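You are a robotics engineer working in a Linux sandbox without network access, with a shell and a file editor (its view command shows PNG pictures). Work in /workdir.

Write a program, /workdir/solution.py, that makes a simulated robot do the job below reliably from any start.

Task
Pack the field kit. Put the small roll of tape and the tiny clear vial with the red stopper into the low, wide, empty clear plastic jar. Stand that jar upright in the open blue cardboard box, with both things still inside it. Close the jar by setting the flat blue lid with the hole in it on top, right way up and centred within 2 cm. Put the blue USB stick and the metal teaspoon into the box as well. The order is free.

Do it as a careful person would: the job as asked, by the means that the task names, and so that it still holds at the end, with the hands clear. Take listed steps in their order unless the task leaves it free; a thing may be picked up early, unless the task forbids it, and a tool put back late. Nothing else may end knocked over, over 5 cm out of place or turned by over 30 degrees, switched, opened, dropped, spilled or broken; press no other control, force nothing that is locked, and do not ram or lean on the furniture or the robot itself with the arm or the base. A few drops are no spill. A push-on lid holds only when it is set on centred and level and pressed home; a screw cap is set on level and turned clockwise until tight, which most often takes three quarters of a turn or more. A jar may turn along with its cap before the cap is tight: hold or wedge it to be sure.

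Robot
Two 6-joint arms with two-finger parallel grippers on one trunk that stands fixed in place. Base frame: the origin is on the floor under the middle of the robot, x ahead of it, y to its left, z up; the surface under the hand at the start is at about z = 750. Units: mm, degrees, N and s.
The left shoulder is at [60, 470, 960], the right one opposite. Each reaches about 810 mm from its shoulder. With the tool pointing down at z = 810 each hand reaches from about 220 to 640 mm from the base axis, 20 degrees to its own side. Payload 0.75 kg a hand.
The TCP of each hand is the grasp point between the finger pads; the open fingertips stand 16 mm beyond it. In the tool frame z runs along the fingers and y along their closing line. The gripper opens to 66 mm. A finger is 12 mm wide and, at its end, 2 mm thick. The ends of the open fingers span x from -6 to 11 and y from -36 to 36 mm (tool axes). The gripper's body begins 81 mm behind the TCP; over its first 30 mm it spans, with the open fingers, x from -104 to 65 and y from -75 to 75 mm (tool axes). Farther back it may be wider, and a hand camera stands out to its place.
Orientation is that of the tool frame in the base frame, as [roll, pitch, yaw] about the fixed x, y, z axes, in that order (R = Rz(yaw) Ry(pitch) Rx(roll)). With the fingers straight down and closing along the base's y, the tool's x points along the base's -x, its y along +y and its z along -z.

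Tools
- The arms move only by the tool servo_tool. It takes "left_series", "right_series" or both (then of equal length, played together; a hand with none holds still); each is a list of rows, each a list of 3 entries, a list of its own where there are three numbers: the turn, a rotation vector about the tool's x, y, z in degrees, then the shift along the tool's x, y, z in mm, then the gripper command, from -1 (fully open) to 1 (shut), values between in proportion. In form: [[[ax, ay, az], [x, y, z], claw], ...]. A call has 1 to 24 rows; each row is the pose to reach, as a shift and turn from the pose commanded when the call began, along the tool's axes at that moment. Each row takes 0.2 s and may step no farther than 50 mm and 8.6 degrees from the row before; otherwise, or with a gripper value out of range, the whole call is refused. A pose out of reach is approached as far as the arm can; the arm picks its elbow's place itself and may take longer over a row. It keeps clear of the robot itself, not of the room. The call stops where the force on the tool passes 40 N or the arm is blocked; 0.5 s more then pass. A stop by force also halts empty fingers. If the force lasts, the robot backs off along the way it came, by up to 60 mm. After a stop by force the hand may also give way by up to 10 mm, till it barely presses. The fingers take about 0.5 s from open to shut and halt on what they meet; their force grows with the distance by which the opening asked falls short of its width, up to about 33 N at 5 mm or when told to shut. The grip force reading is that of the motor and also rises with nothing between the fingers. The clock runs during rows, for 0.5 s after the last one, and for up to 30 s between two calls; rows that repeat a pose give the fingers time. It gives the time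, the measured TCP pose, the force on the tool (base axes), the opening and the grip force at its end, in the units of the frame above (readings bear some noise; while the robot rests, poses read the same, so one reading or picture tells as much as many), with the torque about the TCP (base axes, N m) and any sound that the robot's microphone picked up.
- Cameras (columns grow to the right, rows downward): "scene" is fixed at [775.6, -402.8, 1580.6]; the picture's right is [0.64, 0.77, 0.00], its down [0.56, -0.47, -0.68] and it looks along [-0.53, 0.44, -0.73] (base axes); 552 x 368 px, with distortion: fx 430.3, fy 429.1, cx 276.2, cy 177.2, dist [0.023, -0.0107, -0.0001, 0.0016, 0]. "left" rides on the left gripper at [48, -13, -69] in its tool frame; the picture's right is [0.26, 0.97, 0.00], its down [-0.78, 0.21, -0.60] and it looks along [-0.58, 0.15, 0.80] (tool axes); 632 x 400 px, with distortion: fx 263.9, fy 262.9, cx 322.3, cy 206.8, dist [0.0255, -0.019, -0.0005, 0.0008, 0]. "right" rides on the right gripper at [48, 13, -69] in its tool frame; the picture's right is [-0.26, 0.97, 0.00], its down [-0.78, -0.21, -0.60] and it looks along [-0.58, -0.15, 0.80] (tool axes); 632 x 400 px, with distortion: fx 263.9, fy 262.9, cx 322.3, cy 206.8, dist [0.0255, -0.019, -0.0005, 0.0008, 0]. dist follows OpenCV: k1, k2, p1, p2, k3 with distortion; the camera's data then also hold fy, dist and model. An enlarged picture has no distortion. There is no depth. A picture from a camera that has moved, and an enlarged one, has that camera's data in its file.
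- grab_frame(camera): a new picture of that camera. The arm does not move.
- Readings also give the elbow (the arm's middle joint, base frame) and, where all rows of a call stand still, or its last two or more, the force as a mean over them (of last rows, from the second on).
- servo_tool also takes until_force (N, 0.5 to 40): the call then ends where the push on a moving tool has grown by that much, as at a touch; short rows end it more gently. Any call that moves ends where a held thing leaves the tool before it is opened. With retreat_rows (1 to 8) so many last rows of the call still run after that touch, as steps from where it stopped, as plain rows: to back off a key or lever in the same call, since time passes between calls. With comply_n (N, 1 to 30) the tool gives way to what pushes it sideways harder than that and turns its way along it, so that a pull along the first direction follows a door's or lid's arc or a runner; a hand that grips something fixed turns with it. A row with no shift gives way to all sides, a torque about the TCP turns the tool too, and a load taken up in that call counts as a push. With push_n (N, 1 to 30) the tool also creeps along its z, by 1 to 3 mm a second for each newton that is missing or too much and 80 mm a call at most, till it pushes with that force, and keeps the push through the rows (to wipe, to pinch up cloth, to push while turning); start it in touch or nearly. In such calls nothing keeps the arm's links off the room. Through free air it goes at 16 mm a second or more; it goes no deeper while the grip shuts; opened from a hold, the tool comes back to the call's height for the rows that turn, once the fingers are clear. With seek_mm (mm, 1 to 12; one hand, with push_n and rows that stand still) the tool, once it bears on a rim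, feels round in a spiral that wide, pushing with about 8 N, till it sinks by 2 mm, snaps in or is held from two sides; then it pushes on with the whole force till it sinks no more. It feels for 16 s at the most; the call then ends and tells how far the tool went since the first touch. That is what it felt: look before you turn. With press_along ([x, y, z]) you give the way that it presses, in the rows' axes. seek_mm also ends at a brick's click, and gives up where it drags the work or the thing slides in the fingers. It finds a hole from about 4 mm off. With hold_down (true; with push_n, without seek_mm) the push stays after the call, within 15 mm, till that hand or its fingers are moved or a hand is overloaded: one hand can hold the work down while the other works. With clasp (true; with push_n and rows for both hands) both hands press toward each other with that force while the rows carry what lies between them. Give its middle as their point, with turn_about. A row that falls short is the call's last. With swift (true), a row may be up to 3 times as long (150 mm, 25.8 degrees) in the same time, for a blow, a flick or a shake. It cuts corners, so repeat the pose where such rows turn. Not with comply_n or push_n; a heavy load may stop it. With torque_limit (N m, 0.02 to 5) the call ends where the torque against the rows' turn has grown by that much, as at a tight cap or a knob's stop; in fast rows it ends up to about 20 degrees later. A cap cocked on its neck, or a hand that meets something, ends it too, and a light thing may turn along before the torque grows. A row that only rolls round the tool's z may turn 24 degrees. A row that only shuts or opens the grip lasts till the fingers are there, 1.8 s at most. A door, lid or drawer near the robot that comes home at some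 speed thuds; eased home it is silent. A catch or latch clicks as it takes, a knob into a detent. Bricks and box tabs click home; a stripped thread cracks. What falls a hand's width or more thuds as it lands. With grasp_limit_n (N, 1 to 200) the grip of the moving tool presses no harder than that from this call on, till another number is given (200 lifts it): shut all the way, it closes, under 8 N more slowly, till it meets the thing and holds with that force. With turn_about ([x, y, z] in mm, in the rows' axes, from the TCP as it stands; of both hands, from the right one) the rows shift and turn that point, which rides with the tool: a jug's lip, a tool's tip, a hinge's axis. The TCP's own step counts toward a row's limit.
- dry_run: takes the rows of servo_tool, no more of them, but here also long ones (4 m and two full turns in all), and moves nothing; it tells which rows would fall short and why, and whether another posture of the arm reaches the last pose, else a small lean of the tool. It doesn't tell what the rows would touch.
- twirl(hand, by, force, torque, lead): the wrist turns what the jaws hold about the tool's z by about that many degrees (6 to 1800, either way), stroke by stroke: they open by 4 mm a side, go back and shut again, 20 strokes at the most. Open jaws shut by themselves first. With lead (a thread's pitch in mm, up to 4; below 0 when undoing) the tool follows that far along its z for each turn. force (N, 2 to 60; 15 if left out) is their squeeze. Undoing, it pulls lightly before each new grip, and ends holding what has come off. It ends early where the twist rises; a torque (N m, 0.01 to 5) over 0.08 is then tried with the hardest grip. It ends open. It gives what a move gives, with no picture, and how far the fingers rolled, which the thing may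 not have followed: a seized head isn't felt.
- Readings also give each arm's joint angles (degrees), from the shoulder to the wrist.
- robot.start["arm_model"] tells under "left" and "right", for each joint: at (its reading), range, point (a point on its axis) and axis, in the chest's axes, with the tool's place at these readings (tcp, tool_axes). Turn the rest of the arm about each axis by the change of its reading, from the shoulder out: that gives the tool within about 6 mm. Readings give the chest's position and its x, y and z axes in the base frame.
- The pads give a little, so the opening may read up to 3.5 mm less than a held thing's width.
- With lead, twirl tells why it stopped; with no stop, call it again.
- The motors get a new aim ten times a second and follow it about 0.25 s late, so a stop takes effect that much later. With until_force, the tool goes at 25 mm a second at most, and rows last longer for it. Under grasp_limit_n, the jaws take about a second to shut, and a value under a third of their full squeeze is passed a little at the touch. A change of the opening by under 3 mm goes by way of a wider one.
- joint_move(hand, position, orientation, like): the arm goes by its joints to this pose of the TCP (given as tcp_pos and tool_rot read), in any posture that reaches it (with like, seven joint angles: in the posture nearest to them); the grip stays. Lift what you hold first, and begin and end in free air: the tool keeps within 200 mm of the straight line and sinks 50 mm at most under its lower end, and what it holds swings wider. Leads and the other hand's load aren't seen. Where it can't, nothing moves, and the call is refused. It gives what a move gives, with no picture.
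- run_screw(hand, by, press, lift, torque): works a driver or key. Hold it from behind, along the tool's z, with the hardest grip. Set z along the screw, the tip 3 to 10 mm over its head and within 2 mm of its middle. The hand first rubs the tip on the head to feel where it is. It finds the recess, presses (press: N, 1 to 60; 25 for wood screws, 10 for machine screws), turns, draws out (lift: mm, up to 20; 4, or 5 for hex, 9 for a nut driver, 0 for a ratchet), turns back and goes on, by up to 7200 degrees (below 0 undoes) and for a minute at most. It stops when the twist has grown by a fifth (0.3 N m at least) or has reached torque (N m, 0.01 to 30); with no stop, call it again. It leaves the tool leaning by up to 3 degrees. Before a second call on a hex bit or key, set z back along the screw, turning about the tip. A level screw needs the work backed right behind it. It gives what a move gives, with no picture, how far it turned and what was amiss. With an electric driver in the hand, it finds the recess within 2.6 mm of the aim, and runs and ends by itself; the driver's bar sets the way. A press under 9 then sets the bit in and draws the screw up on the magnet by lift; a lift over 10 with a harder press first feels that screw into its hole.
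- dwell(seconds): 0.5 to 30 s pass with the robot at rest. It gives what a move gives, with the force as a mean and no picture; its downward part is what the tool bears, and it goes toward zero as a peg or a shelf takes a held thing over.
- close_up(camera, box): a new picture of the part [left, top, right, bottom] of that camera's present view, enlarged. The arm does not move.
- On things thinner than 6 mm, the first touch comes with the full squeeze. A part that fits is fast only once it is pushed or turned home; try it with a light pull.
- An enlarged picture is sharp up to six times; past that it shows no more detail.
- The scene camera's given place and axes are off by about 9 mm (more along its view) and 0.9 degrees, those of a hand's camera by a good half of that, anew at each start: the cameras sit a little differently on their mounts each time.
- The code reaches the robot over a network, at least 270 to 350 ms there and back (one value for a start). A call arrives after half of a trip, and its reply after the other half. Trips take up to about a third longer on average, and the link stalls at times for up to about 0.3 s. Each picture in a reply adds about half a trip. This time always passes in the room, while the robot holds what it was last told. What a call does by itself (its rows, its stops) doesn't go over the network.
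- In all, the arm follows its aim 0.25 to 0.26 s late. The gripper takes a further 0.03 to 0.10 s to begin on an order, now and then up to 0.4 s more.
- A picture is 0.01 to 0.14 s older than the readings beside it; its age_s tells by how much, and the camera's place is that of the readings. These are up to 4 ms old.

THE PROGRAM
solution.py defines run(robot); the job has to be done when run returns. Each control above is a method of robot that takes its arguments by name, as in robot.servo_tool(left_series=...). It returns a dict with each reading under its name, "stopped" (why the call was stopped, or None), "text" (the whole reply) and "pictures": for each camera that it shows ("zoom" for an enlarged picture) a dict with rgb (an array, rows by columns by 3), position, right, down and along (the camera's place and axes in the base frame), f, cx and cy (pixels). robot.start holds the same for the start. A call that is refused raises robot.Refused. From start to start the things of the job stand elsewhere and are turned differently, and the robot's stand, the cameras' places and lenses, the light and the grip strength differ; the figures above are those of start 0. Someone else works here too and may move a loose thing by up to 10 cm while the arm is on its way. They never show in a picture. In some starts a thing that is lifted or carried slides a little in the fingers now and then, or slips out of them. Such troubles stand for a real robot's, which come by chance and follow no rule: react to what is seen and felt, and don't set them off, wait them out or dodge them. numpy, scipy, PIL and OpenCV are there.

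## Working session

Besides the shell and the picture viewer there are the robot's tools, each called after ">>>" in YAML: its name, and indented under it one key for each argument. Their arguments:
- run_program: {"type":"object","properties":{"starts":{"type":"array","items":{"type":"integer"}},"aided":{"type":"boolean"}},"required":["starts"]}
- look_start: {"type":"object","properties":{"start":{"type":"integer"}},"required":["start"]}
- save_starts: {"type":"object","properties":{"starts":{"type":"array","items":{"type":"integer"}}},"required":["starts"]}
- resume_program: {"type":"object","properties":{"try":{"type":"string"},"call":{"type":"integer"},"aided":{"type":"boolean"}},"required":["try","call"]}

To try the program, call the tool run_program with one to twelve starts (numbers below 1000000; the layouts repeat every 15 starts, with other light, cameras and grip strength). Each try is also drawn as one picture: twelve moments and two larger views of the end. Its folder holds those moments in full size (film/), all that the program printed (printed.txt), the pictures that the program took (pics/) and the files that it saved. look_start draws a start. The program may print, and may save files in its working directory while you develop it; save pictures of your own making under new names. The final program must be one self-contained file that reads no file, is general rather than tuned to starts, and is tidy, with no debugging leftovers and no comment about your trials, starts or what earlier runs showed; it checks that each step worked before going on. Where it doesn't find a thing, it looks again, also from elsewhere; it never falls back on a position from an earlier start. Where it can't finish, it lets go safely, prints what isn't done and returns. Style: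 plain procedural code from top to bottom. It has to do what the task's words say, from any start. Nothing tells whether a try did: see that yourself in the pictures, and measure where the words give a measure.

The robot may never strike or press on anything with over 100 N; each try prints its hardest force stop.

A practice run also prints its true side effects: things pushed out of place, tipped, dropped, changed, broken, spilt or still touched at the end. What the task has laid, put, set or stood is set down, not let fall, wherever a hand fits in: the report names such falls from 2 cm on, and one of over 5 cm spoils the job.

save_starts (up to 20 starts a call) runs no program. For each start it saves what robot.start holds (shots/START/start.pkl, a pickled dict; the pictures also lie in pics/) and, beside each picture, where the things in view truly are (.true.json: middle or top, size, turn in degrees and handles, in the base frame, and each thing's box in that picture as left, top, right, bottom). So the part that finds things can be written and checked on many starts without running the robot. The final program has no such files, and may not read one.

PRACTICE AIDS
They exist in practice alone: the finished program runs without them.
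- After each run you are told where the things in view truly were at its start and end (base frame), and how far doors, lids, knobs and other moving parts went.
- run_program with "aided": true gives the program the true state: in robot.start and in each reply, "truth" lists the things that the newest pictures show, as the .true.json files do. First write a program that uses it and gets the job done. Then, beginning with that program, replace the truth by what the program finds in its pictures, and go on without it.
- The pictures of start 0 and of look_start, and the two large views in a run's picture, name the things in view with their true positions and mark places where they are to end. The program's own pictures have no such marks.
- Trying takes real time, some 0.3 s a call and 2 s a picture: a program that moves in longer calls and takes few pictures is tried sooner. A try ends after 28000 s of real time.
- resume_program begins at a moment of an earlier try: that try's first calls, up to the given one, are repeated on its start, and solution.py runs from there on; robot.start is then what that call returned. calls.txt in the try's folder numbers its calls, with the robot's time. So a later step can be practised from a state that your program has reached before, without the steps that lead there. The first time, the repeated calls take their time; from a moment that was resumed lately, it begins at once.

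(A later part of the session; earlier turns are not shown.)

```bash
cd /workdir && cat src/d_cal.py src/f_find.py
```

```text
# ---------------------------------------------------------------- calibration on the cloth

def cloth_levels(grey, seen):
    """The local brightness of the cloth's black and of its white, in a top view with 1 mm to the pixel."""
    patch = np.ones((25, 25), np.uint8)
    black = cv2.morphologyEx(np.where(seen, grey, 255).astype(np.float32), cv2.MORPH_OPEN, patch)
    return cv2.blur(black, (15, 15)), cv2.blur(cv2.morphologyEx(grey, cv2.MORPH_CLOSE, patch), (15, 15))


def cloth_triangles(rgb, seen, window):
    """The middles of the whole black triangles in a top view of the window."""
    grey = cv2.GaussianBlur(rgb.mean(2), (0, 0), 0.7)
    black, white = cloth_levels(grey, seen)
    dark = ((grey < 0.55 * black + 0.45 * white) | ~seen).astype(np.uint8)
    cores = cv2.erode(cv2.morphologyEx(dark, cv2.MORPH_OPEN, disc(7)), np.ones((3, 3), np.uint8))
    count, labels, stats, middles = cv2.connectedComponentsWithStats(cores, connectivity=4)
    coloured = cv2.blur(np.ptp(rgb, axis=2) / np.maximum(white, 20), (3, 3)) > 0.33
    foreign = cv2.dilate((coloured | ~seen).astype(np.uint8), np.ones((7, 7), np.uint8))
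    whole = np.bincount(labels.ravel(), foreign.ravel(), count) == 0
    whole &= (stats[:, 4] > 170) & (stats[:, 4] < 420) & (stats[:, 2:4].max(1) < 33) & (stats[:, 2:4].min(1) > 14)
    return middles[whole, ::-1] + [window[0], window[2]]


def triangles_under_hand(view):
    height = view["p"][2] - TABLE
    reach = min(450, 3 * height)
    window = (view["p"][0] - reach, view["p"][0] + reach, view["p"][1] - reach, view["p"][1] + reach)
    points = grid(window, TABLE)
    rgb, seen = sample([view], points)
    seen &= ((points - view["p"]) @ view["R"][:, 2]) ** 2 < 3 * height * view["K"][0, 0]
    return cloth_triangles(rgb * seen[..., None] / scene["casts"][view["camera"]], seen, window)


def bend_onto(points, seed, tree):
    """Warps points onto the nearest ones of the tree by a homography that is grown outward from one seed."""
    origin = points[seed].copy()
    at = (points - origin) / 100
    spread = length(at) * 100
    for radius, gate in ((45, 10), (70, 8), (100, 7), (140, 6), (200, 5), (300, 4), (900, 3), (900, 2), (900, 1.5)):
        gap, nearest = tree.query(at * 100 + origin)
        weight = (spread < radius) * (gap < 1.5 * gate) / np.hypot(1, 3 * gap / gate)
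        x, y, one, zero = at[:, 0], at[:, 1], np.ones(len(at)), np.zeros(len(at))
        A = np.stack([np.stack([x, y, one, zero, zero, zero, -x * x, -x * y], 1),
                      np.stack([zero, zero, zero, x, y, one, -x * y, -y * y], 1)], 1) * weight[:, None, None]
        b = ((tree.data[nearest] - origin) / 100 - at) * weight[:, None]
        A = A.reshape(-1, 8)
        h = np.linalg.solve(A.T @ A + np.diag([1, 1, 0.1, 1, 1, 0.1, 4, 4]) * 0.02, A.T @ b.ravel())
        warped = np.c_[at, one] @ (np.eye(3) + np.append(h, 0).reshape(3, 3)).T
        at = warped[:, :2] / warped[:, 2:]
    return tree.query(at * 100 + origin)


def match_cloth(view):
    """Pairs the triangles in a hand's view with those of the map. The cloth's waves tell the right pairing."""
    points = triangles_under_hand(view)
    if len(points) < 15:
        return None
    p, R = scene_camera(scene["error"])
    tree = cKDTree(on_level(p, scene["triangles"] @ R.T, TABLE)[:, :2])
    mapped = tree.query(points)[0] < 22
    company = mapped * ((length(points[:, None] - points) < 70) & mapped).sum(1)
    seed = np.argmax(company / (1 + length(points - view["p"][:2]) / (view["p"][2] - TABLE)))
    trials = [bend_onto(points + tree.data[k] - points[seed], seed, tree)
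              for k in tree.query_ball_point(points[seed], 65)]
    scores = np.array([np.exp(-0.5 * (gap / 0.5) ** 2).sum() for gap, _ in trials] + [0, 0])
    if scores.max() < max(12, 1.35 * np.sort(scores)[-2]):
        return None
    gap, nearest = trials[np.argmax(scores)]
    good = gap < 1.2
    rays = (np.c_[points[good], np.full(good.sum(), TABLE)] - view["p"]) @ view["R"]
    return {"hand": view["camera"], "q": view["q"], "rays": rays, "scene_rays": scene["triangles"][nearest[good]]}


def fingertips_in_camera(hand, views):
    """Where the middle between the open fingertips lies in the camera's axes, from their outline in the views."""
    whites = [view["rgb"].mean(2) / np.percentile(view["rgb"].mean(2), 85) for view in views]
    backdrop = cv2.GaussianBlur(np.minimum(np.max(whites, 0), 0.8).astype(np.float32), (0, 0), 0.8)
    corners = np.array([[-3.8, 2], [-1.7, 16], [8, 16], [12.9, 2]])
    rim, outward = [], []
    for a, b in zip(corners, corners[1:]):
        normal = np.array([a[1] - b[1], 0, b[0] - a[0]]) / length(b - a)
        for x, z in np.linspace(a, b, 12)[1:-1]:
            rim += [[x, -33, z], [x, 33, z]]
            outward += [normal, normal]
    rim, outward = np.array(rim), np.array(outward)
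    error, (p, R) = arms[hand]["error"], arms[hand]["mount"]
    lens = dict(views[0], p=p + error[11:14], R=from_vector(error[14:17]) @ R)
    for step in (1.0, 0.25):
        shifts = np.stack(np.meshgrid(*[np.arange(-8, 9) * step] * 3), -1).reshape(-1, 1, 3)
        contrast = 0
        for sign in (1, -1):
            uv = project(lens, rim - shifts + sign * (0.3 + step) * outward).astype(np.float32)
            contrast = contrast + sign * cv2.remap(backdrop, uv[..., 0], uv[..., 1], cv2.INTER_LINEAR).mean(1)
        lens["p"] = lens["p"] + shifts[np.argmax(contrast), 0]
    return (TIP - lens["p"]) @ lens["R"] if contrast.max() > 0.2 else None


def split_errors(errors):
    return {"scene": errors[:6], "left": errors[6:23], "right": errors[23:]}


def cloth_misfit(errors, pair):
    """How far apart, on the table, a hand's camera and the scene camera put the same triangles."""
    p, R = hand_camera(pair["hand"], pair["q"], errors[pair["hand"]])
    scene_p, scene_R = scene_camera(errors["scene"])
    return (on_level(p, pair["rays"] @ R.T, TABLE) - on_level(scene_p, pair["scene_rays"] @ scene_R.T, TABLE))[:, :2]


def fit_calibration():
    """Fits the errors of both arms and all cameras to the paired triangles and the fingertips seen so far."""
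    usual = np.array([8, 8, 8, 0.7, 0.7, 0.7] + [1, 1, 1, 2.5, 2.5, 2.5, 1, 1, 1, 0.3, 0.3, 4, 4, 4, 0.3, 0.3, 0.3] * 2)

    def residuals(vector):
        errors = split_errors(vector)
        parts = [vector / usual / 3]
        for pair in scene["pairs"]:
            nearness = np.minimum(1, (pair["rays"][:, 2:] / 250) ** -2)
            parts.append((2 * nearness * cloth_misfit(errors, pair)).ravel())
        for hand, arm in arms.items():
            if arm["tips"] is not None:
                (p, R), error = arm["mount"], errors[hand]
                parts += [p + error[11:14] + from_vector(error[14:17]) @ R @ arm["tips"] - TIP] * 8
        return np.concatenate(parts)

    start = np.r_[scene["error"], arms["left"]["error"], arms["right"]["error"]]
    errors = split_errors(least_squares(residuals, start, loss="soft_l1", x_scale=usual, max_nfev=40).x)
    scene["error"], arms["left"]["error"], arms["right"]["error"] = errors["scene"], errors["left"], errors["right"]
    scene["view"]["p"], scene["view"]["R"] = scene_camera(scene["error"])
    misfits = [np.median(length(cloth_misfit(errors, pair))) for pair in scene["pairs"]]
    if misfits and max(misfits) > 2:
        del scene["pairs"][int(np.argmax(misfits))]
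        fit_calibration()


def map_cloth(robot):
    """Keeps the scene camera's rays to the cloth's triangles."""
    window = (130, 900, -750, 800)
    rgb, seen = sample(scene_tiles(robot), grid(window, TABLE))
    middles = cloth_triangles(rgb / scene["casts"]["scene"], seen, window)
    scene["triangles"] = (np.c_[middles, np.full(len(middles), TABLE)] - scene["p"]) @ scene["R"]


def calibrate(robot, hand):
    """Looks at the cloth from varied postures, and from spare ones too where few of the pictures can be paired."""
    postures = [(290, 330, 900, 0, 0), (280, 330, 860, 0, -70), (330, 220, 860, 0, 70), (330, 110, 880, 15, -20),
                (340, -10, 890, 25, 140), (460, 200, 880, 10, 155), (420, 260, 900, -15, -140),
                (330, 300, 930, -15, -30), (380, 120, 920, 5, -110), (300, 180, 930, 0, 20), (420, 330, 900, 0, -90)]
    views, paired = [], 0
    for x, y, z, lean, spin in postures:
        p = np.array([x, y * SIDE[hand], z], float)
        travel(robot, hand, p, pointing(bearing(p - shoulder(hand)), lean, spin * SIDE[hand]))
        views.append(photo(robot, hand))
        pair = match_cloth(views[-1])
        if pair:
            scene["pairs"].append(pair)
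            paired += 1
        if paired >= 6 and len(views) >= 7:
            break
    fit_calibration()
    arms[hand]["tips"] = fingertips_in_camera(hand, views)
    fit_calibration()
    return sum(pair["hand"] == hand for pair in scene["pairs"]) >= 3


# ---------------------------------------------------------------- finding things in the pictures

# Hue, its tolerance, and the least saturation.
COLOURS = {"box": (203, 9, 0.4), "lid": (222, 10, 0.4), "stick": (226, 13, 0.3), "tape": (188, 18, 0.22),
           "vial": (357, 16, 0.42), "mat": (172, 22, 0.15)}
CLOTH_STEPS = (0, 31), (29, 16), (29, -16)
SPOON_BOWL = 47.5, 8.5, 0, 14
SPOON_HANDLE = (3, (-50, 16, 0, 4.5)), (7, (-18, 16, 0, 3.5)), (10, (10, 12, 0, 2.5))  # height and outline of its parts


def whitened(view, masked=True):
    """A view with the cloth's white at one and with no value where the hand's own fingers are."""
    rgb = view["rgb"].astype(np.float32) / scene["casts"][view["camera"]]
    rgb /= np.percentile(rgb.mean(2), 92)
    if masked and view["camera"] != "scene":
        p, R = true_tool(view["camera"], view["q"], arms[view["camera"]]["error"])
        points = hand_points(view["width"])
        for side in (1, -1):
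            rays = (p + points[(points[:, 1] * side >= 0) & (points[:, 2] > -54)] @ R.T - view["p"]) @ view["R"]
            uv = (rays / np.maximum(rays[:, 2:], 5)) @ view["K"][:2].T
            cv2.fillConvexPoly(rgb, cv2.convexHull(uv.astype(np.int32)), [np.nan] * 3)
    return dict(view, rgb=rgb)


def colour_cast(picture):
    pixels = picture["rgb"].reshape(-1, 3).astype(np.float32)
    white = np.median(pixels[pixels.min(1) > np.percentile(pixels.min(1), 85)], 0)
    return white / white.mean()


def top_view(views, window, z):
    rgb, seen = sample(views, grid(window, z))
    seen &= ~np.isnan(rgb[..., 0])
    return np.nan_to_num(rgb) * seen[..., None], seen


def colour_map(views, window, levels, name):
    """From 0 to 1, how far all levels show a thing's colour; no value where one of them is hidden."""
    hue, tolerance, least = COLOURS[name]
    layers = []
    for z in levels:
        rgb, seen = top_view(views, window, z)
        h, s, v = cv2.split(cv2.cvtColor(cv2.GaussianBlur(rgb, (0, 0), 0.6), cv2.COLOR_RGB2HSV))
        right_hue = np.clip(2 - np.abs(wrap(h - hue)) / tolerance, 0, 1)
        saturated = np.clip((s * v / (v + 0.03) / least - 0.6) * 2, 0, 1)
        layers.append(np.where(seen, right_hue * saturated, np.nan))
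    return np.min(layers, 0)


def edge_map(views, window, z):
    """Edges as complex numbers: their clearness, at twice the angle of their normal."""
    rgb, seen = top_view(views, window, z)
    tone = cv2.GaussianBlur(np.log(rgb + 0.15), (0, 0), 0.5)
    tone = 3 * tone - 2 * tone.mean(2, keepdims=True)
    slope = cv2.Sobel(tone, cv2.CV_32F, 0, 1, scale=0.125) + 1j * cv2.Sobel(tone, cv2.CV_32F, 1, 0, scale=0.125)
    square, energy = (slope ** 2).mean(2), (np.abs(slope) ** 2).mean(2)
    scale = 0.75 * cv2.GaussianBlur(energy, (0, 0), 0.7) + 0.25 * cv2.GaussianBlur(energy, (0, 0), 2.5) + 0.015 ** 2
    square = cv2.GaussianBlur(square.real, (0, 0), 0.7) + 1j * cv2.GaussianBlur(square.imag, (0, 0), 0.7)
    return np.where(cv2.erode(seen.astype(np.uint8), disc(5)), square / scale, np.nan)


def tone_map(views, window, z):
    """Brightness as a share of the white nearby."""
    rgb, seen = top_view(views, window, z)
    grey = cv2.GaussianBlur(rgb.mean(2), (0, 0), 0.6)
    white = cv2.blur(cv2.morphologyEx(grey, cv2.MORPH_CLOSE, np.ones((35, 35), np.uint8)), (15, 15))
    return np.where(cv2.erode(seen.astype(np.uint8), disc(5)), grey / np.maximum(white, 0.3), np.nan)


def oddness_map(tone):
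    """From 0 to 1, where the tone is unlike that one step of the cloth's pattern away, on most sides."""
    low, high = cv2.erode(np.nan_to_num(tone, nan=9), disc(5)), cv2.dilate(np.nan_to_num(tone), disc(5))
    low, high = (np.pad(np.where(np.isnan(tone), np.nan, bound), 32, constant_values=np.nan) for bound in (low, high))
    rows, columns = tone.shape
    parts = [np.s_[32 + way * x:32 + way * x + rows, 32 + way * y:32 + way * y + columns]
             for x, y in CLOTH_STEPS for way in (1, -1)]
    odd = np.sort([np.maximum(tone - high[part], low[part] - tone) for part in parts], 0)
    return np.clip((np.where(np.isnan(odd[4]), odd[1], odd[2]) - 0.04) * 8, 0, 1)


def foreign_map(views, window, z):
    """One where there is neither the cloth nor the white floor of the box."""
    rgb, seen = top_view(views, window, z)
    rgb = cv2.blur(rgb, (3, 3))
    plain = np.ptp(rgb, axis=2) < 0.04 + 0.25 * rgb.max(2)
    near_white = cv2.dilate(cv2.erode((plain & (rgb.min(2) > 0.35)).astype(np.uint8), disc(5)), disc(29))
    return np.where(seen, 1.0 - near_white * plain, np.nan)


def outline(middle, half_length, half_width, radius):
    """Points along a rounded rectangle, as complex numbers, and their outward normals."""
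    points, normals = [], []
    for k in range(4):
        way, (reach, half) = 1j ** k, (half_width, half_length) if k % 2 else (half_length, half_width)
        along = np.arange(-half + 1, half, 2)
        count = int(radius) if half_length < 10 or half_width else 0
        arc = np.exp(0.5j * np.pi * (np.arange(count) + 0.5) / max(count, 1))
        points += [way * (reach + radius + 1j * along), way * (reach + 1j * half + radius * arc)]
        normals += [np.full(len(along), way), way * arc]
    return middle + np.concatenate(points), np.concatenate(normals)


def edge_cue(edges, shape, weight):
    points, normals = outline(*shape)
    return edges, points, weight * normals ** 2 / len(points)


def area_cue(likeness, shape, inward, outward, weight):
    """Likeness is wanted at these distances inside of the outline, and not wanted at those outside."""
    points, normals = outline(*shape)
    offsets = np.array([-d for d in inward] + list(outward))
    shares = np.array([1 / len(inward)] * len(inward) + [-1 / max(len(outward), 1)] * len(outward))
    weights = np.repeat(weight * shares / len(points), len(points))
    return likeness, (points + offsets[:, None] * normals).ravel(), weights


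def cues(name, views, window, floor):
    """Two groups of marks that together tell a thing standing on the level floor: maps, points and weights."""
    def edges(height):
        return edge_map(views, window, floor + height)

    def colour(*heights):
        return colour_map(views, window, floor + np.array(heights), name)

    if name == "box":
        return [[edge_cue(edges(52), (0, 99, 59, 0), 1)], [area_cue(colour(2, 50), (0, 100, 60, 0), [1], [2, 5], 1)]]
    if name == "jar":
        blue = area_cue(colour_map(views, window, [floor + 50], "lid"), (0, 0, 0, 35.5), [5], [], -0.7)
        rim = edges(50)
        return [[edge_cue(rim, (0, 0, 0, 35.5), 1), blue],
                [edge_cue(rim, (0, 0, 0, 35.5), 0.4), edge_cue(edges(2), (0, 0, 0, 33), 0.8)]]
    if name == "lid":
        blue = colour(2, 6)
        return [[edge_cue(edges(6), (0, 0, 0, 37.5), 0.5), edge_cue(edges(15), (0, 0, 0, 15), 0.5)],
                [area_cue(blue, (0, 0, 0, 38), [1, 2], [1, 3], 0.7), area_cue(blue, (0, 0, 0, 28), [0], [-24], 0.3)]]
    if name == "tape":
        top, shape = edges(18), (0, 0, 0, 21.5)
        blue = area_cue(colour_map(views, window, [floor + 18], "lid"), shape, [-3], [], -0.4)
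        return [[edge_cue(top, shape, 0.8), area_cue(colour(17), shape, [2, 4.5, 7], [], 0.3), blue],
                [edge_cue(top, (0, 0, 0, 12.5), 0.8), area_cue(colour(2, 17), shape, [2], [2, 5], 0.3)]]
    if name == "stick":
        top, body = edges(7), (-6, 20, 6, 3)
        return [[area_cue(colour(3, 8), body, [1, 2.5], [1.5, 4], 1)],
                [edge_cue(top, body, 0.6), edge_cue(top, (23, 6, 6, 0), 0.4)]]
    if name == "vial":
        return [[area_cue(colour(4.5), (21, 1, 1.5, 3), [1, 2.5], [3, 6], 1)],
                [edge_cue(edges(4.5), (-4, 17, 0, 4), 1)]]
    shape, tone = SPOON_BOWL, tone_map(views, window, floor + 10)
    grey, foreign = np.clip(np.minimum(tone - 0.2, 0.85 - tone) * 8, 0, 1), foreign_map(views, window, floor + 7)
    bowl = [edge_cue(edges(10), shape, 0.7), area_cue(oddness_map(tone), shape, [2, 6], [6], 0.4),
            area_cue(grey, shape, [2, 5, 8], [6], 0.5), area_cue(foreign, shape, [3, -5], [], -0.5)]
    handle = [area_cue(foreign, (-22, 44, 0, 3.5), [2, -8], [], -0.6)]
    for height, shape in SPOON_HANDLE:
        odd = oddness_map(tone_map(views, window, floor + height))
        handle += [edge_cue(edges(height), shape, 0.25), area_cue(odd, shape, [2], [5], 0.25)]
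    return [bowl, handle]


def resting_height(name, tilt):
    """How high above the floor a thing's own origin is when it rests tilted about its y axis."""
    corners = [[middle + way * (half + radius), 0, z] for middle, half, _, radius, height in SHAPES[name]
               for way in (1, -1) for z in (0, height)]
    return -(corners @ turn(1, tilt)[2]).min()


def askew_cues(name, views, window, level, tilt):
    """The two groups of marks for a tilted thing. Each mark is read at its own height, as a mean over the views."""
    @functools.cache
    def layer_map(colour, z):
        stack = np.array([colour_map([view], window, [z], colour) if colour else edge_map([view], window, z)
                          for view in views])
        return np.nansum(stack, 0) / np.maximum(np.isfinite(stack).sum(0), 1.5)

    def layered(colour, points, heights, weights):
        x, _, z = turn(1, tilt) @ np.broadcast_arrays(points.real, points.imag, heights)
        layers = 3 * np.round((level + z) / 3)
        return [(layer_map(colour, layer), (x + 1j * points.imag)[layers == layer], weights[layers == layer])
                for layer in set(layers)]

    def edges(shape, height, weight):
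        points, normals = outline(*shape)
        normals = normals.real + 1j * normals.imag * np.cos(np.radians(tilt))
        return layered(None, points, height, weight * normals ** 2 / np.sum(np.abs(normals) ** 2))

    def area(colour, shape, height, inward, outward, weight):
        _, points, weights = area_cue(None, shape, inward, outward, weight)
        return layered(colour, points, height, weights)

    if name == "jar":
        heights, sides = (v.ravel() for v in np.meshgrid(np.arange(3, 49, 2), [1j, -1j]))
        walls = layered(None, sides * (34 + heights / 25), heights, 0.3 * sides ** 2 / len(sides))
        blue = area("box", (0, 0, 0, 35), 25, [5], [], -0.5)
        return [edges((0, 0, 0, 35.5), 50, 0.7) + walls + blue, edges((0, 0, 0, 34), 1, 0.7) + walls]
    if name == "lid":
        return [edges((0, 0, 0, 37.5), 4, 0.6) + edges((0, 0, 0, 15), 15, 0.4),
                area(name, (0, 0, 0, 38), 5, [3, 14], [5], 1)]
    if name == "tape":
        shape = 0, 0, 0, 21.5
        return [edges(shape, 18, 0.5) + edges(shape, 0, 0.5), area(name, shape, 9, [3], [8], 1)]
    if name == "stick":
        body = -6, 20, 6, 3
        return [edges(body, 6, 0.6) + edges((23, 6, 6, 0), 6, 0.4), area(name, body, 5, [2], [4], 1)]
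    if name == "vial":
        return [edges((-4, 17, 0, 4), 4.5, 1), area(name, (21, 1, 1.5, 3), 4.5, [2], [5], 1)]
    return [edges(SPOON_BOWL, 10, 1.2) + area("box", SPOON_BOWL, 10, [2], [], -0.5),
            sum((edges(shape, z, 0.4) + area("box", shape, z, [2], [], -0.2) for z, shape in SPOON_HANDLE), [])]


def turned(points, weights, spin):
    """Marks turned by a complex number. The weights of edges turn along, by twice the angle."""
    return points * spin, weights * spin ** 2 if np.iscomplexobj(weights) else weights


def both(scores):
    return np.sqrt(np.maximum(scores[0], 0) * np.maximum(scores[1], 0))


def rough_score(planes, points, weights):
    """The score of one set of marks at every place of a map with 2 mm to the pixel."""
    size = int(np.abs(points).max() / 2) + 1
    kernel, cells = np.zeros((2 * size + 1, 2 * size + 1), complex), np.round(points / 2) + size * (1 + 1j)
    np.add.at(kernel, (cells.real.astype(int), cells.imag.astype(int)), weights)
    return sum(cv2.filter2D(planes[..., k], -1, part, borderType=cv2.BORDER_CONSTANT)
               for k, part in enumerate((kernel.real, kernel.imag)) if part.any())


def rough_matches(groups, yaws, reach):
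    """The best few poses within reach of the maps' middle, on a grid of 2 mm: place, as a complex number, and turn."""
    groups = [[(cv2.GaussianBlur(np.nan_to_num(planes), (0, 0), 0.8)[::2, ::2], points, weights)
               for planes, points, weights in group] for group in groups]
    best = best_yaw = 0
    for yaw in yaws:
        spin = np.exp(1j * np.radians(yaw))
        score = both([sum(rough_score(planes, *turned(points, weights, spin)) for planes, points, weights in group)
                      for group in groups])
        best, best_yaw = np.maximum(best, score), np.where(score > best, yaw, best_yaw)
    best *= 2 * length(np.moveaxis(np.indices(best.shape), 0, -1) - np.array(best.shape) / 2) < reach
    rows, columns = np.nonzero((best == cv2.dilate(best, disc(7))) & (best > 0))
    order = np.argsort(-best[rows, columns])[:8]
    return [(2 * (rows[k] + 1j * columns[k]), best_yaw[rows[k], columns[k]]) for k in order]


def fine_score(group, places, yaws):
    """The score of a group of marks at each pose, and the share of the marks that is in view."""
    total, in_view = 0, []
    for planes, points, weights in group:
        points, weights = turned(points, weights, np.exp(1j * np.radians(yaws))[:, None])
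        at = (places[:, None] + points).astype(np.complex64)
        values = cv2.remap(planes, at.imag, at.real, cv2.INTER_LINEAR, borderValue=[np.nan] * 2) @ [1, 1j]
        total = total + np.nansum((values * np.conj(weights)).real, 1)
        in_view.append(1 - np.isnan(values).mean(1))
    return total, np.mean(in_view, 0)


def fine_match(groups, place, yaw, yaw_step):
    moves = np.stack(np.meshgrid(*[[0, -1, 1]] * 3), -1).reshape(-1, 3)
    for step in (1.5, 1, 1, 0.5, 0.5, 0.25):
        places, yaws = place + step * (moves[:, 0] + 1j * moves[:, 1]), yaw + step * yaw_step / 3 * moves[:, 2]
        scores, in_view = np.swapaxes([fine_score(group, places, yaws) for group in groups], 0, 1)
        k = np.argmax(both(scores))
        place, yaw = places[k], yaws[k]
    return both(scores / np.maximum(in_view, 0.6) ** 0.7)[k], place, yaw


def matches(name, views, window, floor, reach=np.inf, tilt=0):
    """The poses at which a thing best fits the views within a window, the best one first."""
    level = floor + resting_height(name, tilt)
    marks = askew_cues(name, views, window, level, tilt) if tilt else cues(name, views, window, floor)
    groups = [[(np.dstack([image.real, image.imag]).astype(np.float32), points, weights)
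               for image, points, weights in group] for group in marks]
    yaw_step = {"box": 3, "spoon": 5, "stick": 10, "vial": 8}.get(name, 12 if tilt else 360)
    found = []
    for place, yaw in rough_matches(groups, np.arange(0, 180 if name == "box" else 360, yaw_step), reach):
        score, place, yaw = fine_match(groups, place, yaw, yaw_step % 360)
        at = np.array([window[0] + place.real, window[2] + place.imag, level])
        found.append({"score": score, "at": at, "yaw": yaw, "tilt": tilt})
    return sorted(found, key=lambda match: -match["score"])
```

```bash
cd /workdir && cat src/g_plan.py src/h_look.py
```

```text
# ---------------------------------------------------------------- choosing grips and places

def hand_points(opening):
    """Points on the outside of the fingers and of the gripper's body, in the tool frame."""
    points = [[x, y, -81] for x in (-104, -60, -20, 25, 65) for y in (-75, -25, 25, 75)]
    points += [[50, y, -55] for y in (-20, 20)]
    for back in (0, 7, 14, 21, 28, 35, 42, 50, 60, 75):
        thick = min(27, 2 + 0.45 * back + min(2, back / 5))
        section = (-1.7 - 0.15 * back, 0), (8 + 0.33 * back, 0), (-1.7 - 0.45 * back, thick), (8 + 0.2 * back, thick)
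        points += [[x, side * (opening / 2 + y), 16 - back] for x, y in section for side in (1, -1)]
    return np.array(points)


def in_frame_of(thing, points):
    return (points - thing["at"]) @ turn(2, thing["yaw"])


def outside_by(part, local):
    """How far points, given in a thing's frame, lie outside of the outline of one of its parts."""
    x, y = np.abs(local[..., 0] - part[0]) - part[1], np.abs(local[..., 1]) - part[2]
    return np.hypot(np.maximum(x, 0), np.maximum(y, 0)) + np.minimum(np.maximum(x, y), 0) - part[3]


def containers_around(point):
    return [name for name in WALL
            if name in things and outside_by(SHAPES[name][0], in_frame_of(things[name], point)) < 0]


def clearance(points, obstacles, hollow, radius=0.0):
    """The gap between each point and the obstacles. Hollow ones are taken from within."""
    gap = np.full(points.shape[:-1], 99.0)
    for name, thing in obstacles.items():
        local = in_frame_of(thing, points)
        for part in SHAPES[name]:
            aside = -outside_by(part, local) - WALL[name] if name in hollow else outside_by(part, local)
            gap = np.minimum(gap, corner_gap(aside - radius, local[..., 2] - part[4]))
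    return gap


def tightness(gap):
    return np.maximum(10 - gap, 0) ** 2 / 4


def footprint(name, ats, yaws):
    """Discs that cover a thing's underside at these poses: their middles and their radii."""
    discs = np.array([[x, 0, 0, radius] for middle, half, _, radius, _ in SHAPES[name]
                      for x in np.linspace(middle - half, middle + half, int(half / 4) + 1)])
    return ats[:, None] + discs[:, :3] @ np.swapaxes(turn(2, yaws), 1, 2), discs[:, 3]


def neighbours(name, point):
    return {other: thing for other, thing in things.items() if other != name and length(thing["at"] - point) < 260}


def is_round(name):
    return SHAPES[name][0][1] == 0


def present_poses(name):
    """The poses that describe a thing where it lies, any turn for an upright round one, with a cost of nought."""
    thing = things[name]
    yaws = thing["yaw"] + np.arange(0, 360, 10 if is_round(name) and not thing["tilt"] else 360)
    return np.tile(thing["at"], (len(yaws), 1)), yaws, np.zeros(len(yaws))


def hindrance(name, ats):
    """A cost for places at which something has been in a thing's way."""
    return 15 * sum(length(ats - at) < 12 for at in blocked[name])


def goal_poses(name):
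    """Poses in which a thing may be let go, with a cost for each."""
    home = things[HOME[name]]
    if name == "lid":
        xs, ys, floor, drops = [0], [0], 49, [0]
    elif HOME[name] == "jar":
        xs = ys = range(-10, 11, 4)
        floor, drops = (26, [0]) if name == "vial" and is_home("tape") else (6, [0, 4, 8])
    else:
        xs, ys, floor, drops = range(-68, 69, 8), range(-36, 37, 6), 2, [0] if name == "jar" else [0, 14]
    x, y, drop, yaws = (v.ravel() for v in np.meshgrid(xs, ys, drops, home["yaw"] + np.arange(0, 360, 12)))
    ats = home["at"] + np.c_[x, y, floor + drop] @ turn(2, home["yaw"]).T
    cost = drop * 0.7
    if name != "lid":
        middles, radii = footprint(name, ats, yaws)
        obstacles = {"jar": home} if HOME[name] == "jar" else neighbours(name, home["at"])
        if HOME[name] == "box" and name != "jar" and not is_home("jar"):
            places, _, costs = goal_poses("jar")
            obstacles["jar"] = {"at": places[np.argmin(costs)], "yaw": 0.0}
        cost = cost + tightness(clearance(middles, obstacles, [HOME[name]], radii).min(1)) + hindrance(name, ats)
    if name == "jar":
        reach = length(ats - shoulder("left"))
        cost = cost + (136 - np.abs(x) * 2 - np.abs(y)) / 2 + (reach - reach.min()) / 10
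    if name == "vial" and is_home("tape"):
        # It lies across the roll with its stopper beyond the edge, for the least push would pry that off.
        local = np.einsum("ni,nij->nj", ats - things["tape"]["at"], turn(2, yaws))
        cost = cost + 2 * np.abs(local[:, 0] - 7) + np.abs(local[:, 1]) / 2
    good = cost < cost.min() + 20
    return ats[good], yaws[good], cost[good]


def relay_poses(name):
    """Free poses on the table that both arms reach, with a cost for each."""
    x, y, yaws = (v.ravel() for v in np.meshgrid(range(260, 420, 15), range(-120, 121, 15), range(0, 360, 30)))
    ats = np.c_[x, y, np.full(len(x), TABLE)]
    middles, radii = footprint(name, ats, yaws)
    cost = tightness(clearance(middles, neighbours(name, ats.mean(0)), [], radii + 20).min(1)) + hindrance(name, ats)
    cost += np.maximum(length(ats - shoulder("left")), length(ats - shoulder("right"))) / 4
    good = cost < cost.min() + 10
    return ats[good], yaws[good], cost[good] - cost.min()


def grips(name):
    """Tool poses in a thing's frame, either way round and leaning about the closing line, with a cost for each.

    At a higher cost, a long thing may be taken with the tool tipped sideways, and the spoon nearer its bowl.
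    """
    point, depth = GRIPS[name][:2]
    shifts, tips = (0, 15) if name == "spoon" else (0,), (0,) if is_round(name) else (0, 12, -12)
    for lean, heading, shift, tip in itertools.product(range(-40, 41, 5), (0, 180), shifts, tips):
        R = turn(0, tip) @ pointing(heading, lean)
        end = np.add(point, [shift, 0, 0]) + R[:, 2] * (depth - 4.9 * abs(R[2, 0]) - abs(tip) / 8) / -R[2, 2]
        yield (end - R @ TIP, R), lean ** 2 / (60 if lean > 0 else 100) + shift + 2 * abs(tip)


def tilted(grip, tilt):
    return turn(1, tilt) @ grip[0], turn(1, tilt) @ grip[1]


def holding(grip, at, yaw):
    """The tool pose for a thing that is at a pose and in a grip."""
    return at + turn(2, yaw) @ grip[0], turn(2, yaw) @ grip[1]


def carrying(grip, at, yaw):
    """The tool pose for the same, with the thing lifted clear of all others."""
    return holding(grip, at * [1, 1, 0] + CARRY * UP, yaw)


def best_poses(name, hand, grip, poses, opening):
    """The few of a thing's poses (cost, place, turn) in which a hand best holds it with a grip."""
    ats, yaws, cost = poses
    ps, Rs = holding(grip, ats, yaws)
    q = joints_for(hand, ps, Rs)
    fine = within_reach(hand, q, opening) & within_reach(hand, joints_for(hand, *carrying(grip, ats, yaws)), opening)
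    hull = hand_points(opening)
    q, site = q[fine], ats.mean(0)
    points = ps[fine, None] + hull @ np.swapaxes(Rs[fine], 1, 2)
    over_table = points[..., 2] - TABLE + 10 + 0.4 * hull[:, 2]  # the gripper's body also keeps above low clutter
    gap = np.minimum(clearance(points, neighbours(name, site), containers_around(site)), over_table).min(1)
    strain = np.maximum(0, [50 - q[:, 2], 30 - q[:, 4], np.abs(q[:, 3]) - 50, np.abs(q[:, 5]) - 150]) ** 2 / 40
    strain[0] += np.maximum(0, 40 - q[:, 2]) ** 2 / 4
    cost = cost[fine] + tightness(gap) + strain.sum(0) + np.abs(q[:, 5] - arms[hand]["q"][5]) / 100
    return [(cost[k], ats[fine][k], yaws[fine][k]) for k in np.argsort(cost)[:6] if cost[k] < 150]


def can_go(hand, q, p, R, opening):
    return within_reach(hand, straight_path(hand, q, p, R, 35), opening).all()


def plan(name, goals):
    """The cheapest way to take a thing to one of the goal poses: cost, hand, grip and the thing's turn. Or None."""
    poses, tilt, (_, _, width, opening) = present_poses(name), things[name]["tilt"], GRIPS[name]
    spins = range(0, 360, 20 if tilt and is_round(name) else 360)
    options = [(cost, holding(grip, 0, spin)) for grip, cost in grips(name) for spin in spins]
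    picks = [(cost, hand, grip, starts) for hand in SIDE for cost, grip in options
             if (starts := best_poses(name, hand, tilted(grip, tilt), poses, opening))]
    best = None
    for cost, hand, grip, starts in sorted(picks, key=lambda pick: pick[0] + pick[3][0][0]):
        if best and cost + starts[0][0] + goals[2].min() > best[0]:
            break
        for start, end in itertools.product(starts, best_poses(name, hand, grip, goals, width + 4)):
            total, q = cost + start[0] + end[0], joints_for(hand, *carrying(tilted(grip, tilt), *start[1:]))
            if (best is None or total < best[0]) and can_go(hand, q, *carrying(grip, *end[1:]), width):
                best = total, hand, grip, start[2]
    return best


def is_home(name):
    if name not in things or things[name]["tilt"] or HOME[name] not in containers_around(things[name]["at"]):
        return False
    offset = things[name]["at"] - things[HOME[name]]["at"]
    return name != "lid" or length(offset[:2]) < 10 and offset[2] > 40


def is_packed(name):
    return name in set_by_hand and is_home(name)


# ---------------------------------------------------------------- keeping track of the things

LEAST_SCORE = {"box": 0.5, "jar": 0.47, "tape": 0.58, "lid": 0.6, "stick": 0.55, "vial": 0.62, "spoon": 0.52}
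TILTS = {"jar": (20, 35, 50, 65, 88), "tape": (45, 90), "lid": range(15, 85, 10), "stick": (-50, -25, 25, 50),
         "vial": (-50, -25, 25, 50), "spoon": (-45, -35, -25, 25, 35, 45)}


def square(point, half):
    return point[0] - half, point[0] + half, point[1] - half, point[1] + half


def extent(name):
    return max(abs(part[0]) + np.hypot(*part[1:3]) + part[3] for part in SHAPES[name])


def floors(name, views, point):
    """The levels on which a thing may stand at a point: in or on the jar, in the box, on the mat or on the cloth."""
    inside = containers_around(point) if name != "box" else []
    if "jar" in inside and HOME[name] == "jar":
        return things["jar"]["at"][2] + np.array({"lid": [45, 49], "tape": [4, 12], "vial": [4, 13, 22]}[name])
    if "box" in inside:
        return [TABLE + 2]
    mat = np.nan_to_num(colour_map(views, square(point, 40), [TABLE], "mat"))
    return [TABLE + 3 * (name != "box" and mat.mean() > 0.35)]


def best_of(found):
    return max((match for match in found if match), key=lambda match: match["score"], default=None)


def is_sure(name, match):
    return match is not None and match["score"] > LEAST_SCORE[name] + 0.1


def sighted(name, views, point, reach, levels=None):
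    """The best match of a thing within reach of a point, the nearer one of two that are much alike. Or None.

    Within a short reach a weaker match will do.
    """
    window = square(point, reach + 35 + extent(name))
    levels = floors(name, views, point) if levels is None else levels
    found = [match for floor in levels for match in matches(name, views, window, floor, reach)
             if match["score"] > LEAST_SCORE[name] - 0.15 * (reach < 10)]
    return max(found, key=lambda match: match["score"] - length((match["at"] - point)[:2]) / 250, default=None)


def times_refuted(name, match):
    return sum(length(at - match["at"]) < 20 for at in refuted[name])


def is_reachable(point):
    return 180 < point[0] < 690 and abs(point[1]) < 520


def sighted_anywhere(name, views, window):
    """The best match of a thing in a window, with less trust in places that have been refuted. Or None."""
    rough = [match["at"] for match in matches(name, views, window, TABLE + 1) if is_reachable(match["at"])]
    found = [sighted(name, views, point, 15) for point in rough[:3]]
    if HOME.get(name) == "jar" and "jar" in things:
        found.append(sighted(name, views, things["jar"]["at"], 30))
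    for match in filter(None, found):
        match["score"] -= 0.15 * times_refuted(name, match)
    return best_of(match for match in found if match and match["score"] > LEAST_SCORE[name] - 0.2)


def record(name, match):
    """Keeps a thing's new pose. What lies in a box that has been moved has gone with it."""
    if name == "box" and name in things:
        box = things["box"]
        swing = wrap(2 * (match["yaw"] - box["yaw"])) / 2
        if length(match["at"] - box["at"]) < 5 and abs(swing) < 3:
            return
        for other, thing in things.items():
            if other != "box" and "box" in containers_around(thing["at"]):
                thing.update(at=match["at"] + turn(2, swing) @ (thing["at"] - box["at"]), yaw=thing["yaw"] + swing)
    things.setdefault(name, {}).update(at=match["at"], yaw=match["yaw"], tilt=match["tilt"])


def forget(name):
    if name in things:
        refuted[name].append(things.pop(name)["at"])


def survey(robot, names, parking=0):
    """Looks for things all over the table with the scene camera, the arms out of its way."""
    for hand in SIDE:
        park(robot, hand, parking)
    views = [whitened(view) for view in scene_tiles(robot)]
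    return {name: sighted_anywhere(name, views, WORK_AREA + np.array([-30, 0, 0, 0])) for name in names}


def can_reach(hand, p, R, least_bend=38):
    """Whether a pose is in reach with the elbow bent. A stretched arm takes its own friction for a push."""
    q = joints_for(hand, p, R)
    return within_reach(hand, q) and q[2] > least_bend


def viewpoint(point, R, distance):
    """Where the TCP goes for a point to show between the fingers, at a distance or farther, clear of all things."""
    p = point - R @ [-25, 0, distance]
    return p + R[:, 2] * max(0, max(CLEAR, TABLE + distance - TIP[2]) - (p + R @ TIP)[2]) / R[2, 2]


def views_of(robot, point, distance, spins):
    """Yields one view of a point after another, each with the wrist spun differently, from a hand that reaches."""
    for spin in spins:
        for lean in (0, 15, -15, 30, 45):
            poses = {hand: pointing(bearing(point - shoulder(hand)), lean, spin * SIDE[hand]) for hand in SIDE}
            hands = [hand for hand, R in poses.items() if can_reach(hand, viewpoint(point, R, distance), R)]
            if hands:
                hand = min(hands, key=lambda hand: length(point - shoulder(hand)))
                make_way(robot, hand)
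                travel(robot, hand, viewpoint(point, poses[hand], distance), poses[hand])
                yield [whitened(photo(robot, hand))]
                break


def clearest(name, looks, point):
    """The best match near a point in a series of looks, which ends once a match is sure. Or None."""
    best = None
    for views in looks:
        best = best_of([best, sighted(name, views, point, 30)])
        if is_sure(name, best):
            break
    return best


def glimpses(robot, name):
    """Yields the best match, or None, of one look after another: with the scene camera, then with the hands."""
    points = refuted[name][-1:] + ([things["box"]["at"]] if "box" in things else [])
    points += [np.array([x, y, TABLE]) for y in (350, 175, 0, -175, -350) for x in (280, 420, 560)]
    for parking in range(3):
        yield survey(robot, [name], parking)[name]
    for spin, point in itertools.product((0, 110, -110), points):
        for views in views_of(robot, point, 160, [spin]):
            yield sighted_anywhere(name, views, square(point, 200))


def search(robot, name):
    """Looks for a thing till a match is sure, from close by at each doubtful one. Failing that, the best will do."""
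    best = None
    for match in filter(None, glimpses(robot, name)):
        if not is_sure(name, match):
            point = match["at"]
            match = clearest(name, views_of(robot, point, 120, [0, 90, -90]), point)
            if not is_sure(name, match):
                refuted[name].append(point)
        best = best_of([best, match])
        if is_sure(name, best):
            break
    if best:
        record(name, best)
    else:
        lost.add(name)
    return best is not None


def search_askew(robot, name):
    """Looks from three sides at a fallen thing. Keeps its pose if it leans, is on its side or lies on the box."""
    seen = things.get(name) or survey(robot, [name])[name]
    point = seen["at"] if name in things or is_sure(name, seen) else fallen[name]
    rests = [(TABLE + 1, tilt) for tilt in (1, *TILTS[name])] + [(TABLE + SHAPES["box"][0][4], 4)]
    for reach in (130, 12):
        views = sum(views_of(robot, point, 130, [0, 100, -100]), [])
        window = square(point, reach + 20 + extent(name))
        best = best_of(match for floor, tilt in rests if views
                       for match in matches(name, views, window, floor, reach, tilt))
        if best is None or best["score"] < 0.6 * LEAST_SCORE[name]:
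            return
        if best["tilt"] == 1:
            del fallen[name]
            return
        point, tilt = best["at"], best["tilt"]
        rests = [(point[2] - resting_height(name, tilt), tilt + change) for change in (-5, -2.5, 0, 2.5, 5)]
    if best["score"] - 0.04 * times_refuted(name, best) > 0.75 * LEAST_SCORE[name]:
        record(name, best)


def look_around(robot, hand, name):
    """Measures a thing anew with a hand's camera, from other sides too if need be. If it isn't seen it is forgotten."""
    point, views = things[name]["at"], [whitened(photo(robot, hand))]
    if HOME[name] == "jar" and name != "lid" and is_home(name):
        record("jar", sighted("jar", views, things["jar"]["at"], 20) or things["jar"])
    match = clearest(name, itertools.chain([views], views_of(robot, point, 110, [90, -90, 0])), point)
    if match:
        record(name, match)
    else:
        forget(name)
    return match is not None


def check_box(robot):
    """Follows the box with the scene camera. The arm hides part of it, so a weak match at its old place will do."""
    at, size = things["box"]["at"], np.array(scene["view"]["rgb"].shape[1::-1])
    middle = np.clip(project(scene["view"], at + 25 * UP), size / 5, size - size / 5)
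    view = whitened(enlarged(robot, "scene", np.r_[middle - size / 5, middle + size / 5]))
    match = best_of(matches("box", [view], square(at, 280), TABLE, 130))
    if match is None or match["score"] < (0.3 if length(match["at"] - at) < 5 else LEAST_SCORE["box"]):
        return False
    record("box", match)
    return True
```

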